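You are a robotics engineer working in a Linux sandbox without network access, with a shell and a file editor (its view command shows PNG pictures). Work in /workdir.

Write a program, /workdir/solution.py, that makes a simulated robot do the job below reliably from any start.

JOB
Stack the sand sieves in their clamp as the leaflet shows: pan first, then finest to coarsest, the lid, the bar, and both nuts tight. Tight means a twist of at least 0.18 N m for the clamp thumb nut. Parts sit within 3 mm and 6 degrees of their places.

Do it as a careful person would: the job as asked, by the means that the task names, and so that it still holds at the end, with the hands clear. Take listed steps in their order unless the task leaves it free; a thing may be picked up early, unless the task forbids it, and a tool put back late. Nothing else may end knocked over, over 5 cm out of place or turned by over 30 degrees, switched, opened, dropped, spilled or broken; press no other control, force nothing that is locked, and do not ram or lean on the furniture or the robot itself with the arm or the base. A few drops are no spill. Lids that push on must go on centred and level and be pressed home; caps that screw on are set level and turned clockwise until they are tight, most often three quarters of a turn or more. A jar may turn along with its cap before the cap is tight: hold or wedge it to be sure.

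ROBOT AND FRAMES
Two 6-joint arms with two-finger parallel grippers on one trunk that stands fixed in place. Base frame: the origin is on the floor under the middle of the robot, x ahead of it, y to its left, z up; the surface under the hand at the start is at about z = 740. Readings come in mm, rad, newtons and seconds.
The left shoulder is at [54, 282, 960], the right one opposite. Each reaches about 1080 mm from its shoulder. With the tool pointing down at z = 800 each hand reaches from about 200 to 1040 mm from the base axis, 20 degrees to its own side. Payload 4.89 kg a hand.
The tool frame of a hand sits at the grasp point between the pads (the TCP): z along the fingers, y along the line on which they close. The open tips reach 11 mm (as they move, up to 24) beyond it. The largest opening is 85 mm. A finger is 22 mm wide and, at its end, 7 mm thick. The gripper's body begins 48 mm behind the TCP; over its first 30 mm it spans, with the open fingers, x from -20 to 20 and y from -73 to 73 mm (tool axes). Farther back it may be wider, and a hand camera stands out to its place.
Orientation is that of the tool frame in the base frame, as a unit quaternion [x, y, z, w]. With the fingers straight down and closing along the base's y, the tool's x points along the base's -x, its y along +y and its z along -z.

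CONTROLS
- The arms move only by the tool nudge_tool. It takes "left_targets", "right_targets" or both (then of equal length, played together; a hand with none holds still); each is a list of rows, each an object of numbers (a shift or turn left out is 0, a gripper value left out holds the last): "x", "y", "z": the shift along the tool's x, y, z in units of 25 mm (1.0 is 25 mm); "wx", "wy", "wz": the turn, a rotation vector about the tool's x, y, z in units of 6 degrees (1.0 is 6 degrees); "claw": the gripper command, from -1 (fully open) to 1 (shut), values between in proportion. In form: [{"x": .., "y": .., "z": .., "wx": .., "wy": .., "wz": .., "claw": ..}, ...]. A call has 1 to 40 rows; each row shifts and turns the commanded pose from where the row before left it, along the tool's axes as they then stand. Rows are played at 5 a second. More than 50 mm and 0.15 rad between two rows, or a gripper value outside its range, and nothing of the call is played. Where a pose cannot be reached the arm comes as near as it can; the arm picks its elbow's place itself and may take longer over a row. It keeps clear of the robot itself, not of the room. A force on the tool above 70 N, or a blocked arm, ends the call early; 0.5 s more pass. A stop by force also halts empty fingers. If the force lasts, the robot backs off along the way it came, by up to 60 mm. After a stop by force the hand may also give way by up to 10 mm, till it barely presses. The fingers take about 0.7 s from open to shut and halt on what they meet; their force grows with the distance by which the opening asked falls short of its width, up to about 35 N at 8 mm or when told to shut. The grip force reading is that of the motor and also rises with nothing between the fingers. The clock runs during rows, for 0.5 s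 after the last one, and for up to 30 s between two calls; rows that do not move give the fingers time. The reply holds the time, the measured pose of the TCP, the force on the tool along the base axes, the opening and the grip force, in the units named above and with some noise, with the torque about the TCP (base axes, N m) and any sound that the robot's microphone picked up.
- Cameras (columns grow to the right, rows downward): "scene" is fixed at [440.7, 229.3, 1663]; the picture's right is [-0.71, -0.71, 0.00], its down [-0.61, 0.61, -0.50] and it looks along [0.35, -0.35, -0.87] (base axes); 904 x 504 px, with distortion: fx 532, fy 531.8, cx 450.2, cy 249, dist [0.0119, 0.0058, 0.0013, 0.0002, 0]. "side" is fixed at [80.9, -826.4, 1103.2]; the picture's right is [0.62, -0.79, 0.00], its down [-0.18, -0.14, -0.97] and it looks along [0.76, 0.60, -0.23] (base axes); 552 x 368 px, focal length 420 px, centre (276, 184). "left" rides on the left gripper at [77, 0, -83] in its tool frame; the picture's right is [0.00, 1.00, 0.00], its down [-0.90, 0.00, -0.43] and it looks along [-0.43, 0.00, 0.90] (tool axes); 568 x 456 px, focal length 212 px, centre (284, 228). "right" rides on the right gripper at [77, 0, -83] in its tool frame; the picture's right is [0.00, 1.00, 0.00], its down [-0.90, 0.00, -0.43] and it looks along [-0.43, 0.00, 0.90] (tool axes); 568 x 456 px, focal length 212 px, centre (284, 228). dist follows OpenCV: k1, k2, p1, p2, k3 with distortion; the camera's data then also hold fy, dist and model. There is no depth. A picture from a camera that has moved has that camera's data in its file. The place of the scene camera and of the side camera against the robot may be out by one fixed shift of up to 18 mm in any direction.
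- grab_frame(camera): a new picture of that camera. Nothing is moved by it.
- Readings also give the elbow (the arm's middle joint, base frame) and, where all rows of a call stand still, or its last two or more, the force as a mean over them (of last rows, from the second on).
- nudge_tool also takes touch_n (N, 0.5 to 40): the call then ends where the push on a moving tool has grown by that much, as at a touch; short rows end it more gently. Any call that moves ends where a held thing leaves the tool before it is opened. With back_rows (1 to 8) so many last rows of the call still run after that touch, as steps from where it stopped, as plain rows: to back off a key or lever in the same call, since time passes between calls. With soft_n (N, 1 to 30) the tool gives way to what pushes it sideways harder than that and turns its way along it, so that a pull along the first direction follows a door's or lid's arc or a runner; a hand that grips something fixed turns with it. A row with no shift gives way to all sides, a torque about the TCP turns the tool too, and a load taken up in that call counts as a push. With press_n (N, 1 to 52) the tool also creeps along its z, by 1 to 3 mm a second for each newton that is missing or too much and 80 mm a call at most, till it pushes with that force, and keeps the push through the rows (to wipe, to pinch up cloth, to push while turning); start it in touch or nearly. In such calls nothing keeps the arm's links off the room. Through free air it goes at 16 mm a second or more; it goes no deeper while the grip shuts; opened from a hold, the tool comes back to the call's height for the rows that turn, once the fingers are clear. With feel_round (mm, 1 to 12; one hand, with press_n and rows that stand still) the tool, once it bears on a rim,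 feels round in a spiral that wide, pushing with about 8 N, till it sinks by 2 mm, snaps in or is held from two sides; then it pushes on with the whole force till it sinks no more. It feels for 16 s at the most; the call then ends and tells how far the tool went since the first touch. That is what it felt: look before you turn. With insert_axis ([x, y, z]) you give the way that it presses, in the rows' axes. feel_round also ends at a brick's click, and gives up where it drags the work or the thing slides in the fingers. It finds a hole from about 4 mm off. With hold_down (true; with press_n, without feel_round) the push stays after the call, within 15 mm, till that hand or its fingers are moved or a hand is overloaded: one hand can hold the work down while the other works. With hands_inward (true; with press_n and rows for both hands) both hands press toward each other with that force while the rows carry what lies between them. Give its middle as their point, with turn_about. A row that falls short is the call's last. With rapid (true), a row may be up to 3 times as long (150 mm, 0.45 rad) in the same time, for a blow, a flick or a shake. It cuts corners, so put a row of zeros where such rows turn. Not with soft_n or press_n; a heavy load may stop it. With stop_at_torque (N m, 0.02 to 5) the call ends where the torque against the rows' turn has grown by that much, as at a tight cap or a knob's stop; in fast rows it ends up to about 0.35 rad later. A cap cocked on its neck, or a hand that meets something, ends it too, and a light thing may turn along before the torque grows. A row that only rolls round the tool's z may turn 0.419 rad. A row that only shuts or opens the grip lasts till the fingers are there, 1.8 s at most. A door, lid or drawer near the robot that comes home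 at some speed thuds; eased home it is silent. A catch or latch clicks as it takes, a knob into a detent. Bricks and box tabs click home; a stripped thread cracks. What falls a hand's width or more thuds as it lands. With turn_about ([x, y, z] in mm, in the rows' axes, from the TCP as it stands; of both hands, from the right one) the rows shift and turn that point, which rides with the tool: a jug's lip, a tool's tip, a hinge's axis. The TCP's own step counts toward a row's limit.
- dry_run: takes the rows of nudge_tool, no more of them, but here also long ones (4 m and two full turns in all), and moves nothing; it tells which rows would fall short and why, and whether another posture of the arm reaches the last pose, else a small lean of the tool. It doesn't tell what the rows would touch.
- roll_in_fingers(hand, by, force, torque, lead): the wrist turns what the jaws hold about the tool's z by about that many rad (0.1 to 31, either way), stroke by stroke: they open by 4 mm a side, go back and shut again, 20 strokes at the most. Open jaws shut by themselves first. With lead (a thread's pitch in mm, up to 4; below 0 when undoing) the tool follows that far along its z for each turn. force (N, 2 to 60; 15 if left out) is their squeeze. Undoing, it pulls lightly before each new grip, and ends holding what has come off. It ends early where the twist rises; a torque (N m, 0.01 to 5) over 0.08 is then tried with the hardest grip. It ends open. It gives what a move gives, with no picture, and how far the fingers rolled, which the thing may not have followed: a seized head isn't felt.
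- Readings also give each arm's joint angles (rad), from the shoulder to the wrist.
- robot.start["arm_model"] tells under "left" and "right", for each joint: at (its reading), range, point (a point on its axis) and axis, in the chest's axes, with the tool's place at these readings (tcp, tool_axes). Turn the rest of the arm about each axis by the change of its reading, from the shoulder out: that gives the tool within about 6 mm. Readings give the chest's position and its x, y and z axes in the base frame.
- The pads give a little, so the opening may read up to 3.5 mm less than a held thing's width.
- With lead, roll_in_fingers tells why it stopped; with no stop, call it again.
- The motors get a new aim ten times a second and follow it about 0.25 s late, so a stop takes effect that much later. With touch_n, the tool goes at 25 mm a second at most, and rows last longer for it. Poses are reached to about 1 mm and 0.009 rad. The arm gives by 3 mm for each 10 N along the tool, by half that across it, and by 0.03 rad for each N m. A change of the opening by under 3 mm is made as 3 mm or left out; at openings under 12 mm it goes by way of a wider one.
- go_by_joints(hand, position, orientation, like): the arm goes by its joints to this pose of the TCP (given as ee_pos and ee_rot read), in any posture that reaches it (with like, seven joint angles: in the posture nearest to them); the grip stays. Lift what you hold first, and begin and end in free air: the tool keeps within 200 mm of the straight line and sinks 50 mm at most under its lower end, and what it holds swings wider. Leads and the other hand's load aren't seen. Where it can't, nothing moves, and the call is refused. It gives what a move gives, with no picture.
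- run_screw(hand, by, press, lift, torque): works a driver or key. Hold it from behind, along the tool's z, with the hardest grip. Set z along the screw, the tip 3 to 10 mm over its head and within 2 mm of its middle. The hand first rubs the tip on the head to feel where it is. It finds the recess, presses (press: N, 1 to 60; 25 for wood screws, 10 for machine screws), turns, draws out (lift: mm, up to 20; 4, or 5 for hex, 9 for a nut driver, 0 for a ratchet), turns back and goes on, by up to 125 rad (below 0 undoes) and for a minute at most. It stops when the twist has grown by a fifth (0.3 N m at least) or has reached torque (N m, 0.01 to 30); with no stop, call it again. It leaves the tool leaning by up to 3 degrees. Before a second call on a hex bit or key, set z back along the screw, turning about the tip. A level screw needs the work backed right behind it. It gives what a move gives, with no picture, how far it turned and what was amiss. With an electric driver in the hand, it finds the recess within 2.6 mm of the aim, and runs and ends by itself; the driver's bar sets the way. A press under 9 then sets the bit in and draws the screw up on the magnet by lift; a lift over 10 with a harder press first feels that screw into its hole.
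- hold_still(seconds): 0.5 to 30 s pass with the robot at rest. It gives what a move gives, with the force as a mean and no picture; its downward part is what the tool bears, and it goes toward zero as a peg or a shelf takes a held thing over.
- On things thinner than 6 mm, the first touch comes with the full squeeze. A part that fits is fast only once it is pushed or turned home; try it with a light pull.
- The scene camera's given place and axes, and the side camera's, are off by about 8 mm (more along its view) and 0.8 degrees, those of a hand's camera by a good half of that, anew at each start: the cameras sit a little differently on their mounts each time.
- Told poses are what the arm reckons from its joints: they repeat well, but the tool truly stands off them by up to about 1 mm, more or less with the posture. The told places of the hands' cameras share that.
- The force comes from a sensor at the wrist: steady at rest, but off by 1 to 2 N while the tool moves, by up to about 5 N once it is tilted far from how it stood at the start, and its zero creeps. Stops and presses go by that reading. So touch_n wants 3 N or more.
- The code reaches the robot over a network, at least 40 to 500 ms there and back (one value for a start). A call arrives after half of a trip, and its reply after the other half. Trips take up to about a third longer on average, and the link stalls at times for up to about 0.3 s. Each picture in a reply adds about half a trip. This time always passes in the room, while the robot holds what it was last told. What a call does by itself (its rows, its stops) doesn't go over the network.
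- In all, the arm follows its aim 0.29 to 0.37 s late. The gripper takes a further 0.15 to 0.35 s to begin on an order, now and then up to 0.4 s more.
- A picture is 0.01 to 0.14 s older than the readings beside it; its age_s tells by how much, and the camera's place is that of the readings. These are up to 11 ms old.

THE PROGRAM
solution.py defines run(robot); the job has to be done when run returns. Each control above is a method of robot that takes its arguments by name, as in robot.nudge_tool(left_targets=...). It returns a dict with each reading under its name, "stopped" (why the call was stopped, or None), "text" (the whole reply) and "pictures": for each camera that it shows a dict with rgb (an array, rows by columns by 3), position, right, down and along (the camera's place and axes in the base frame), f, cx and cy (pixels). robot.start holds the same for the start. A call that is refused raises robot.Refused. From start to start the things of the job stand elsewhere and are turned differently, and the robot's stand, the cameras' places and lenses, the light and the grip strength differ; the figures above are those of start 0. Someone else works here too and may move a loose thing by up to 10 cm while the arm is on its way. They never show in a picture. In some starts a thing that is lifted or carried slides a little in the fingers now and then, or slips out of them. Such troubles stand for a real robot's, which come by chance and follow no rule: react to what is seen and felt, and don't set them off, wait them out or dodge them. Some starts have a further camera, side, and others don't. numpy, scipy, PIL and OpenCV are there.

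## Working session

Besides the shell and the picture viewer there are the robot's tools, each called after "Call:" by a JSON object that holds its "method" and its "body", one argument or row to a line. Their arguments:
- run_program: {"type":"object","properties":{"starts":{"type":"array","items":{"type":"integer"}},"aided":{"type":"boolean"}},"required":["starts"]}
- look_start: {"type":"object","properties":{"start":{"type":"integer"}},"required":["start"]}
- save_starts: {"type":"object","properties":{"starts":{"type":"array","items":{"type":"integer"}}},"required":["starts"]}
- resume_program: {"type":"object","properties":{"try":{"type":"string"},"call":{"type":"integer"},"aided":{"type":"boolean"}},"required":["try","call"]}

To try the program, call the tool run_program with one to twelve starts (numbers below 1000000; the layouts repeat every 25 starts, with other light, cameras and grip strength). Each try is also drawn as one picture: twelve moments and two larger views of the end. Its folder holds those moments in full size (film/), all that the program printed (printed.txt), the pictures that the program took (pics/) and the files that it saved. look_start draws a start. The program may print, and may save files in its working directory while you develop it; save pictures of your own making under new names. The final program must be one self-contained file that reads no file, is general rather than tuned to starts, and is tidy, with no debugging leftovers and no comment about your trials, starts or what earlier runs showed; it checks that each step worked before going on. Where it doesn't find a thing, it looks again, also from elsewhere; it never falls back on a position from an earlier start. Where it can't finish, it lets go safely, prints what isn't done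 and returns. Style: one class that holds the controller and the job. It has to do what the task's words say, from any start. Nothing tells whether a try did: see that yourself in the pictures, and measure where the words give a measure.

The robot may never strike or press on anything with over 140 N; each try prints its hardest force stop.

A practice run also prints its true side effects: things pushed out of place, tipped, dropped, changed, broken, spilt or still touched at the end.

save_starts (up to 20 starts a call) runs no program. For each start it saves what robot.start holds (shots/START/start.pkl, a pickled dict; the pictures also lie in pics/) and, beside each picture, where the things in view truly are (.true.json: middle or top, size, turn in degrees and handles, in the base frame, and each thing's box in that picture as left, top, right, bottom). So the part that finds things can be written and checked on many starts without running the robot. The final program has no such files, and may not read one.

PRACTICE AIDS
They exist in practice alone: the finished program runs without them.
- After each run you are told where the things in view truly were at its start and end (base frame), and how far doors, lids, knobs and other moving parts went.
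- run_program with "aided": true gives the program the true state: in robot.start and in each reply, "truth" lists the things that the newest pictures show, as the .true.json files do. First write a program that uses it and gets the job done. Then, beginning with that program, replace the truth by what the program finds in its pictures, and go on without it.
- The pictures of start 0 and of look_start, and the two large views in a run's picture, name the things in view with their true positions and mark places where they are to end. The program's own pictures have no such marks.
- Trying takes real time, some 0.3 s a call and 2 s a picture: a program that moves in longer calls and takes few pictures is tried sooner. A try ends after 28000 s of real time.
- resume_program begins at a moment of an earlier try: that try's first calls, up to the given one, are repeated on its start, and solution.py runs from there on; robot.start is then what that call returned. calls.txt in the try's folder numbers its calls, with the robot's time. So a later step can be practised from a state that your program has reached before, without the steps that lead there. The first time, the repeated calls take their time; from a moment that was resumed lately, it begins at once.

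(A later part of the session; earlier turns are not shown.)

View /workdir/pics/m.png

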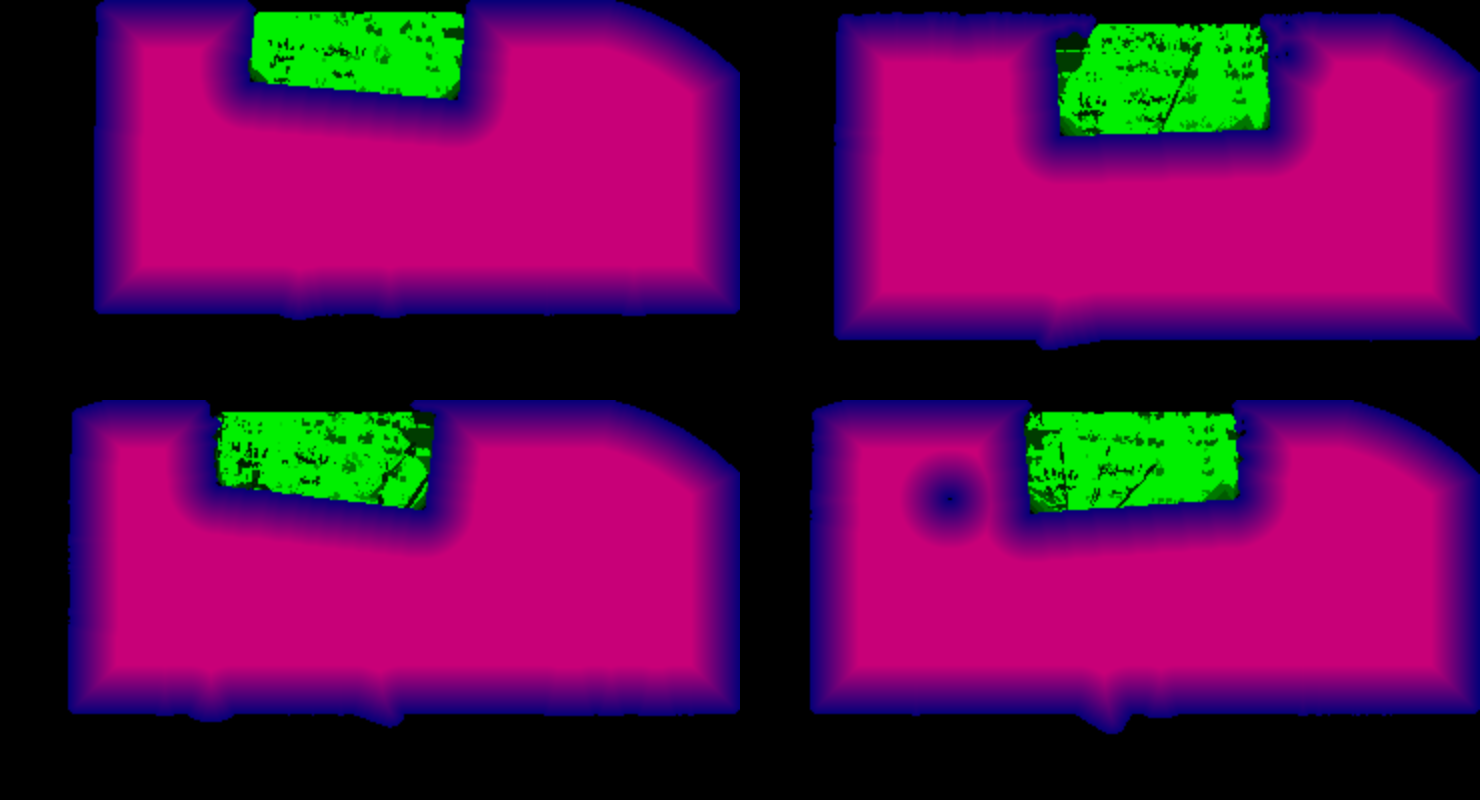

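Call:
{"method": "run_program", "body": {
  "starts": [78,82],
  "aided": true
}}

```text
start 78: the program ran to its end; ended at 429 s after 271 calls; force stops 0; side effects: none; picture: runs/018_start78/film.png
truly, at the start (base frame, mm): sieve clamp middle [765.0, -236.0, 841.0], turned -98.0 degrees; catch pan middle [692.0, -456.0, 757.0], turned -74.0 degrees; blue sieve middle [832.0, -29.0, 757.0], turned -63.0 degrees; green sieve middle [717.0, -627.0, 757.0], turned 14.0 degrees; yellow sieve middle [694.0, 244.0, 757.0], turned -85.0 degrees; red sieve middle [872.0, -564.0, 757.0], turned -135.0 degrees; sieve lid middle [678.0, 52.0, 753.0], turned -77.0 degrees; clamp bar middle [637.0, -185.0, 757.0], turned 101.0 degrees; clamp thumb nut middle [819.0, 100.0, 747.0], turned -1.0 degrees; clamp thumb nut middle [921.0, -398.0, 747.0], turned 60.0 degrees
truly, at the end (base frame, mm): sieve clamp middle [765.0, -236.0, 841.0], turned -98.0 degrees; catch pan middle [764.0, -236.0, 769.0], turned 24.0 degrees; blue sieve middle [764.0, -236.0, 796.0], turned -54.0 degrees; green sieve middle [764.0, -236.0, 823.0], turned 127.0 degrees; yellow sieve middle [765.0, -237.0, 850.0], turned -7.0 degrees; red sieve middle [766.0, -237.0, 877.0], turned -80.0 degrees; sieve lid middle [764.0, -237.0, 900.0], turned -77.0 degrees; clamp bar middle [765.0, -237.0, 923.0], turned -98.0 degrees; clamp thumb nut middle [819.0, 100.0, 747.0], turned -1.0 degrees; clamp thumb nut middle [921.0, -398.0, 747.0], turned 60.0 degrees
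Not done: the bar doesn't sit right. Not in place: bar, first nut, second nut; the nuts are not known to be tight.

start 82: the program ran to its end; ended at 847 s after 560 calls; force stops 0; side effects: none; picture: runs/018_start82/film.png
truly, at the start (base frame, mm): sieve clamp middle [887.0, -148.0, 841.0], turned 2.0 degrees; catch pan middle [721.0, -322.0, 757.0], turned 99.0 degrees; blue sieve middle [999.0, 85.0, 757.0], turned -83.0 degrees; green sieve middle [745.0, -529.0, 757.0], turned -157.0 degrees; yellow sieve middle [838.0, 250.0, 757.0], turned 122.0 degrees; red sieve middle [941.0, -329.0, 757.0], turned -94.0 degrees; sieve lid middle [752.0, 8.0, 753.0], turned 87.0 degrees; clamp bar middle [697.0, -154.0, 757.0], turned -122.0 degrees; clamp thumb nut middle [874.0, 18.0, 747.0], turned -159.0 degrees; clamp thumb nut middle [895.0, -585.0, 747.0], turned 130.0 degrees
truly, at the end (base frame, mm): sieve clamp middle [887.0, -148.0, 841.0], turned 2.0 degrees; catch pan middle [887.0, -149.0, 769.0], turned 107.0 degrees; blue sieve middle [887.0, -149.0, 796.0], turned -109.0 degrees; green sieve middle [887.0, -149.0, 823.0], turned -120.0 degrees; yellow sieve middle [887.0, -148.0, 850.0], turned 22.0 degrees; red sieve middle [886.0, -148.0, 877.0], turned -99.0 degrees; sieve lid middle [886.0, -148.0, 900.0], turned 82.0 degrees; clamp bar middle [886.0, -149.0, 914.0], turned -178.0 degrees; clamp thumb nut middle [880.0, 19.0, 747.0], turned 135.0 degrees; clamp thumb nut middle [895.0, -585.0, 747.0], turned 130.0 degrees
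Not done: the first nut wouldn't go into its place. Not in place: first nut, second nut; the nuts are not known to be tight.
```

```bash
cd /workdir; cut -c1-210 runs/018_start78/log.txt; echo; cut -c1-210 runs/018_start82/log.txt | head -90
```

```text
[26 t46 p11] register fir(922,-397)0.99 fir(820,100)0.97 bar(638,-185)0.97 gre(718,-627)0.97 lid(678,52)0.95 cla(765,-235)0.88 blu(833,-29)0.76 yel(694,244)0.76 pan(693,-456)0.60
[52 t96 p23] register fir(922,-397)0.98 gre(718,-627)0.97 bar(638,-185)0.97 lid(678,52)0.97 fir(820,100)0.95 red(874,-563)0.89 cla(765,-235)0.89 yel(694,244)0.77 blu(833,-28)0.76 pan(693,-455)0.64
[52 t96 p23] PLAN pan ('right', 'lean', 0, -15, 80, False, 'cost 0.5') 0.4s
[62 t115 p26]    see check_load pan OK q0.73 n35 d [0.6, 0.0, -5.2] [0.3, -0.1, 0.0] at [693.2, -455.9, 804.4] tilt 0.5 true [692.0, -456.0, 821.0] 1
[78 t145 p28]    lowered pan [0.1, 0.2, 0.4] F [0.3, 0.1, 0.8] gap 2.9
[84 t152 p30]    see leave clamp OK q0.68 n85 d [0.0, -0.3, 0.0] [-0.0, 0.0, -0.0] at [765.4, -234.6, 740.0] tilt 0.0 true [765.0, -236.0, 841.0] 0
[84 t152 p30]    see leave pan OK q0.73 n43 d [0.4, -0.8, -0.4] [-0.0, -0.2, 0.0] at [766.3, -234.3, 751.6] tilt 0.2 true [765.0, -236.0, 769.0] 0
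[84 t152 p30] PLAN blue ('right', 'lean', 0, 75, 80, False, 'cost 0.7') 0.4s
[93 t164 p33]    see check_load blue OK q0.91 n50 d [1.3, -0.3, 0.0] [0.1, -0.3, 0.0] at [832.9, -27.1, 810.5] tilt 0.1 true [833.0, -28.0, 827.0] 0
[107 t189 p35]    lowered blue [0.0, 0.1, 0.3] F [0.0, 0.2, 1.0] gap 4.4
[113 t196 p37]    see leave clamp OK q0.76 n74 d [0.1, -0.1, 0.0] [-0.0, 0.0, 0.0] at [765.6, -234.7, 740.0] tilt 0.0 true [765.0, -236.0, 841.0] 0
[113 t196 p37]    see leave blue OK q0.90 n52 d [0.7, -1.4, -1.1] [-0.2, -0.7, -0.0] at [767.5, -234.2, 777.9] tilt 0.7 true [766.0, -236.0, 796.0] 0
[113 t196 p37] PLAN green ('right', 'lean', 0, -30, 80, False, 'cost 0.5') 0.4s
[133 t232 p42]    lowered green [-0.0, -0.5, 0.7] F [0.6, -0.3, 0.8] gap 4.4
[139 t239 p44]    see leave clamp OK q0.79 n69 d [-0.2, 0.2, 0.0] [-0.0, 0.0, 0.1] at [765.2, -234.9, 740.0] tilt 0.0 true [765.0, -236.0, 841.0] 0
[139 t239 p44]    see leave green OK q0.85 n49 d [-1.4, 0.4, 1.7] [0.2, 0.7, -0.0] at [766.0, -235.8, 807.7] tilt 0.7 true [767.0, -236.0, 823.0] 0
[139 t239 p44] PLAN yellow ('right', 'lean', 0, 0, 80, False, 'cost 0.6') 0.3s
[149 t253 p47]    see check_load yellow OK q0.68 n36 d [2.5, 0.4, -1.1] [-0.1, -0.8, 0.0] at [696.2, 244.5, 809.1] tilt 0.8 true [696.0, 243.0, 827.0] 0
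[169 t285 p49]    lowered yellow [-0.7, 0.1, -1.3] F [0.2, 0.0, 0.3] gap 4.4
[175 t291 p51]    see leave clamp OK q0.84 n70 d [-0.0, -0.3, 0.0] [0.0, 0.0, -0.0] at [765.4, -234.8, 740.0] tilt 0.0 true [765.0, -236.0, 841.0] 0
[175 t291 p51]    see leave yellow OK q0.72 n41 d [-0.1, 0.9, -0.5] [0.8, -0.9, -0.0] at [764.9, -235.3, 832.5] tilt 1.2 true [765.0, -237.0, 850.0] 0
[175 t291 p51] PLAN red ('right', 'lean', 0, -15, 40, False, 'cost 0.1') 0.3s
[185 t305 p54]    see check_load red OK q0.87 n48 d [2.0, 0.4, -0.5] [0.1, -0.2, -0.0] at [875.6, -563.8, 809.9] tilt 0.2 true [874.0, -564.0, 827.0] 0
[198 t327 p56]    lowered red [0.7, 0.2, -0.4] F [0.0, 0.1, 0.7] gap 3.6
[204 t333 p58]    see leave clamp OK q0.87 n88 d [-0.0, -0.0, 0.0] [-0.0, 0.0, 0.0] at [765.7, -235.3, 740.0] tilt 0.0 true [765.0, -236.0, 841.0] 0
[204 t333 p58]    see leave red OK q0.92 n53 d [0.4, -0.9, 0.3] [-0.2, 0.2, -0.0] at [766.4, -235.9, 860.3] tilt 0.3 true [766.0, -237.0, 877.0] 0
[204 t333 p58] PLAN lid ('right', 'lean', 0, 30, 30, False, 'cost 0.1') 0.1s
[206 t336 p59]    see take lid OK q0.96 n65 d [-0.2, 1.5, -0.0] [-0.0, 0.0, -0.0] at [678.3, 53.5, 740.0] tilt 0.0 true [678.0, 52.0, 753.0] 0
[230 t371 p63]    lowered lid [-0.3, -0.0, -1.2] F [-0.6, 0.0, 0.5] gap 23.9
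[236 t377 p65]    see leave clamp OK q0.92 n78 d [-0.0, -0.1, 0.0] [0.0, -0.0, 0.0] at [765.4, -235.3, 740.0] tilt 0.0 true [765.0, -236.0, 841.0] 0
[236 t377 p65]    see leave lid OK q0.88 n51 d [-0.0, -0.5, -1.5] [0.5, 0.5, -0.0] at [766.0, -236.0, 885.5] tilt 0.7 true [764.0, -237.0, 900.0] 0
[236 t377 p65] PLAN bar ('right', 'lean', 0, 281, 82, False, 'cost 1.2') 0.0s
[264 t420 p70]    lowered bar [-0.2, 0.3, 8.3] F [-0.7, 0.4, 0.2] gap 23.9
[270 t426 p72]    see leave clamp OK q0.74 n53 d [0.0, 0.2, 0.0] [-0.0, 0.0, -0.1] at [765.7, -234.8, 740.0] tilt 0.0 true [765.0, -236.0, 841.0] 0
[270 t426 p72]    see leave bar OK q0.90 n94 d [0.5, -0.6, 6.9] [-0.1, -0.8, -0.1] at [766.4, -234.4, 903.9] tilt 0.8 true [765.0, -237.0, 923.0] 0
[271 t429 p72] END ['pan', 'blue', 'green', 'yellow', 'red', 'lid'] 697s

[26 t48 p11] register lid(751,8)0.98 bar(696,-154)0.96 fir(873,18)0.94 fir(895,-585)0.92 gre(746,-529)0.88 cla(887,-148)0.85 red(941,-328)0.79 pan(721,-322)0.67 yel(838,251)0.59 blu(999,86)0.52
[26 t48 p11] PLAN pan ('right', 'lean', 10, 0, 10, False, 'cost 0.8') 0.5s
[36 t67 p14]    see check_load pan OK q0.86 n46 d [1.2, -0.0, 0.3] [-0.2, -0.1, -0.0] at [723.3, -320.6, 810.5] tilt 0.2 true [723.0, -321.0, 827.0] 0
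[49 t94 p16]    lowered pan [-0.4, 0.3, -0.8] F [-0.3, 0.0, 1.2] gap 4.1
[55 t101 p18]    see leave clamp OK q0.62 n79 d [0.2, 0.1, 0.0] [0.0, 0.0, 0.0] at [887.0, -147.3, 740.0] tilt 0.0 true [887.0, -148.0, 841.0] 0
[55 t101 p18]    see leave pan OK q0.76 n46 d [0.1, 0.3, -0.2] [0.3, -0.2, 0.0] at [887.1, -146.9, 751.8] tilt 0.4 true [887.0, -148.0, 769.0] 0
[55 t101 p18] PLAN blue ('left', 'lean', 38, -15, -40, False, 'cost 4.2') 0.4s
[65 t119 p21]    see check_load blue OK q0.61 n43 d [-1.5, 0.1, 0.3] [-1.1, 1.2, 0.0] at [996.9, 85.8, 810.3] tilt 1.8 true [997.0, 86.0, 828.0] 1
[79 t145 p23]    lowered blue [0.5, -0.3, 0.1] F [-0.2, -1.3, 1.6] gap 5.1
[85 t152 p25]    see leave clamp OK q0.63 n68 d [-1.2, 0.3, -0.0] [-0.0, -0.0, -0.1] at [886.4, -148.1, 740.0] tilt 0.0 true [887.0, -148.0, 841.0] 0
[85 t152 p25]    see leave blue OK q0.69 n67 d [1.2, 0.5, 0.6] [-0.3, 0.1, -0.0] at [887.6, -148.4, 779.6] tilt 0.3 true [888.0, -149.0, 796.0] 0
[85 t152 p25] PLAN green ('right', 'lean', 10, -30, 10, False, 'cost 0.8') 0.4s
[95 t170 p28]    see check_load green OK q0.96 n62 d [2.1, 0.7, -0.3] [0.3, -0.3, -0.0] at [748.0, -528.7, 809.8] tilt 0.4 true [747.0, -529.0, 827.0] 0
[109 t195 p30]    lowered green [-0.6, 0.1, -0.8] F [-0.1, -0.2, 0.5] gap 4.1
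[115 t202 p32]    see leave clamp OK q0.80 n75 d [0.2, -0.0, 0.0] [0.0, 0.0, -0.0] at [886.9, -147.6, 740.0] tilt 0.0 true [887.0, -148.0, 841.0] 0
[115 t202 p32]    see leave green OK q0.97 n61 d [-0.9, 0.0, -0.3] [0.6, -0.3, 0.0] at [886.8, -147.9, 805.7] tilt 0.7 true [886.0, -149.0, 823.0] 0
[115 t202 p32] PLAN yellow ('right', 'lean', 30, 60, -40, False, 'cost 4.0') 0.4s
[144 t247 p37]    lowered yellow [0.4, 0.8, 6.1] F [-0.8, -0.4, 1.3] gap 4.8
[160 t267 p39]    lowered yellow [-0.1, 0.1, -0.7] F [-0.6, -0.1, 1.4] gap 4.4
[166 t273 p41]    see leave clamp OK q0.88 n67 d [0.1, -0.1, 0.0] [-0.0, 0.0, -0.0] at [887.3, -147.1, 740.0] tilt 0.0 true [887.0, -148.0, 841.0] 0
[166 t273 p41]    see leave yellow OK q0.78 n71 d [-0.1, -0.1, -0.4] [-0.5, -0.1, 0.0] at [887.2, -147.1, 832.6] tilt 0.5 true [887.0, -148.0, 850.0] 0
[166 t273 p41] PLAN red ('right', 'lean', 0, -15, -20, False, 'cost 0.1') 0.4s
[190 t310 p46]    lowered red [0.5, 0.1, 0.2] F [0.2, -0.1, 0.4] gap 2.7
[196 t316 p48]    see leave clamp OK q0.85 n66 d [-0.1, -0.1, -0.0] [0.0, 0.0, 0.0] at [887.3, -147.5, 740.0] tilt 0.0 true [887.0, -148.0, 841.0] 0
[196 t316 p48]    see leave red OK q0.89 n51 d [-0.3, 0.5, -0.1] [0.3, 0.1, 0.0] at [887.2, -147.0, 859.9] tilt 0.3 true [886.0, -148.0, 877.0] 0
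[196 t316 p48] PLAN lid ('right', 'lean', 10, 15, 10, False, 'cost 0.8') 0.1s
[198 t320 p49]    see take lid OK q0.97 n70 d [0.9, 1.1, -0.0] [-0.0, 0.0, 0.0] at [752.0, 9.4, 740.0] tilt 0.0 true [752.0, 8.0, 753.0] 0
[205 t329 p51]    see check_load lid OK q0.93 n49 d [0.4, 0.8, -0.9] [-0.5, -0.3, -0.0] at [752.3, 10.6, 808.9] tilt 0.5 true [752.0, 9.0, 823.0] 0
[219 t352 p53]    lowered lid [-0.4, 0.6, -0.8] F [-0.2, 0.1, 3.2] gap 24.1
[225 t359 p55]    see leave clamp OK q0.88 n64 d [-0.3, 0.2, 0.0] [0.0, 0.0, 0.0] at [886.9, -147.3, 740.0] tilt 0.0 true [887.0, -148.0, 841.0] 0
[225 t359 p55]    see leave lid OK q0.95 n58 d [0.2, 0.4, -1.2] [-0.3, 0.0, -0.0] at [887.0, -146.7, 885.8] tilt 0.3 true [886.0, -148.0, 900.0] 0
[225 t359 p55] PLAN bar ('right', 'lean', 10, 59, 2, False, 'cost 1.0') 0.0s
[253 t404 p60]    lowered bar [-0.1, 0.0, -0.3] F [-0.3, 0.0, -0.2] gap 24.1
[259 t409 p62]    see leave clamp OK q0.82 n58 d [-0.0, -0.1, 0.0] [0.0, 0.0, 0.0] at [887.1, -147.8, 740.0] tilt 0.0 true [887.0, -148.0, 841.0] 0
[259 t409 p62]    see leave bar OK q0.82 n85 d [-0.3, -0.1, -0.5] [-0.1, 0.0, -0.1] at [886.8, -147.9, 896.5] tilt 0.1 true [886.0, -149.0, 914.0] 0
[259 t409 p62] PLAN first nut ('right', 'lean', 30, 30, 50, False, 'cost 3.3') 0.1s
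[259 t409 p62] PLAN second nut ('right', 'lean', 0, -15, 50, False, 'cost 0.5') 0.1s
[259 t409 p62] PLAN first nut ('left', 'lean', 30, -15, 10, False, 'cost 3.2') 0.1s
[259 t409 p62] PLAN second nut ('right', 'lean', 20, -15, 60, False, 'cost 3.0') 0.1s
[259 t409 p62] PLAN first nut ('right', 'lean', 30, 30, 50, False, 'cost 3.3') 0.1s
[269 t425 p65]    NOWAY bring right [867.0, 14.0, 838.0] [956.0, -152.0, 989.0]
[269 t425 p65] ASIDE install
[282 t447 p66]    lowered first nut [-80.7, 165.7, -191.1] F [-0.5, 0.3, 1.3] gap 27.5
[284 t450 p66] PLAN first nut ('right', 'lean', 30, -30, 50, False, 'cost 3.9') 0.1s
[294 t463 p69]    NOWAY bring right [874.0, 25.0, 839.0] [956.0, -152.0, 989.0]
[294 t463 p69] ASIDE install
[307 t483 p70]    lowered first nut [-80.6, 165.8, -191.0] F [-0.7, 0.3, 1.5] gap 27.2
[309 t486 p70] PLAN first nut ('right', 'lean', 30, -30, 50, False, 'cost 3.9') 0.1s
[319 t498 p73]    NOWAY bring right [874.0, 24.0, 839.0] [956.0, -152.0, 989.0]
[319 t498 p73] ASIDE install
[332 t518 p74]    lowered first nut [-81.2, 164.4, -191.2] F [-1.1, 0.2, 1.4] gap 27.2
[334 t521 p74] PLAN first nut ('right', 'lean', 30, -30, 50, False, 'cost 4.0') 0.1s
[344 t534 p77]    NOWAY bring right [873.0, 24.0, 838.0] [956.0, -153.0, 989.0]
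[344 t534 p77] ASIDE install
[357 t554 p78]    lowered first nut [-81.5, 165.9, -191.0] F [-0.6, -0.2, 1.7] gap 27.2
[359 t557 p78] PLAN first nut ('right', 'lean', 30, -30, 50, False, 'cost 3.8') 0.1s
[369 t570 p81]    NOWAY bring right [873.0, 24.0, 839.0] [956.0, -152.0, 989.0]
[369 t570 p81] ASIDE install
[382 t590 p82]    lowered first nut [-80.4, 165.5, -191.1] F [-0.1, -0.3, 1.9] gap 27.2
[384 t593 p82] PLAN first nut ('right', 'lean', 30, -30, 50, False, 'cost 4.0') 0.1s
[394 t606 p85]    NOWAY bring right [874.0, 25.0, 839.0] [956.0, -152.0, 989.0]
[394 t606 p85] ASIDE install
[407 t626 p86]    lowered first nut [-80.8, 165.3, -191.1] F [-0.5, -0.1, 1.8] gap 27.2
[409 t629 p86] PLAN first nut ('right', 'lean', 30, -30, 50, False, 'cost 3.9') 0.1s
[419 t641 p89]    NOWAY bring right [874.0, 23.0, 839.0] [956.0, -152.0, 989.0]
[419 t641 p89] ASIDE install
[432 t661 p90]    lowered first nut [-80.7, 165.2, -191.0] F [-0.9, -0.3, 1.5] gap 27.2
[434 t664 p90] PLAN first nut ('right', 'lean', 30, -30, 50, False, 'cost 4.0') 0.1s
[444 t677 p93]    NOWAY bring right [874.0, 24.0, 839.0] [956.0, -152.0, 989.0]
[444 t677 p93] ASIDE install
[457 t697 p94]    lowered first nut [-79.8, 165.8, -191.0] F [-0.8, -0.2, 1.4] gap 27.2
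[459 t700 p94] PLAN first nut ('right', 'lean', 30, -30, 50, False, 'cost 4.0') 0.1s
[469 t712 p97]    NOWAY bring right [875.0, 24.0, 839.0] [956.0, -152.0, 989.0]
[469 t712 p97] ASIDE install
[482 t732 p98]    lowered first nut [-81.3, 165.5, -191.2] F [-0.4, 0.2, 1.7] gap 27.2
[484 t736 p98] PLAN first nut ('right', 'lean', 30, -30, 50, False, 'cost 3.9') 0.1s
[494 t748 p101]    NOWAY bring right [873.0, 24.0, 839.0] [956.0, -152.0, 989.0]
[494 t748 p101] ASIDE install
[507 t767 p102]    lowered first nut [-81.2, 165.2, -191.0] F [-0.8, -0.1, 1.6] gap 27.2
[509 t771 p102] PLAN first nut ('right', 'lean', 30, -30, 50, False, 'cost 3.9') 0.1s
[519 t783 p105]    NOWAY bring right [873.0, 23.0, 839.0] [957.0, -151.0, 989.0]
[519 t783 p105] ASIDE install
[532 t803 p106]    lowered first nut [-81.0, 165.9, -191.1] F [-1.2, 0.0, 1.7] gap 26.9
[534 t806 p106] PLAN first nut ('right', 'lean', 30, -30, 50, False, 'cost 3.9') 0.1s
[544 t819 p109]    NOWAY bring right [873.0, 24.0, 839.0] [956.0, -152.0, 988.0]
[544 t819 p109] ASIDE install
[557 t839 p110]    lowered first nut [-80.5, 165.5, -191.2] F [-0.8, 0.0, 1.8] gap 27.2
[560 t847 p110] END ['pan', 'blue', 'green', 'yellow', 'red', 'lid', 'bar'] 1338s
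```

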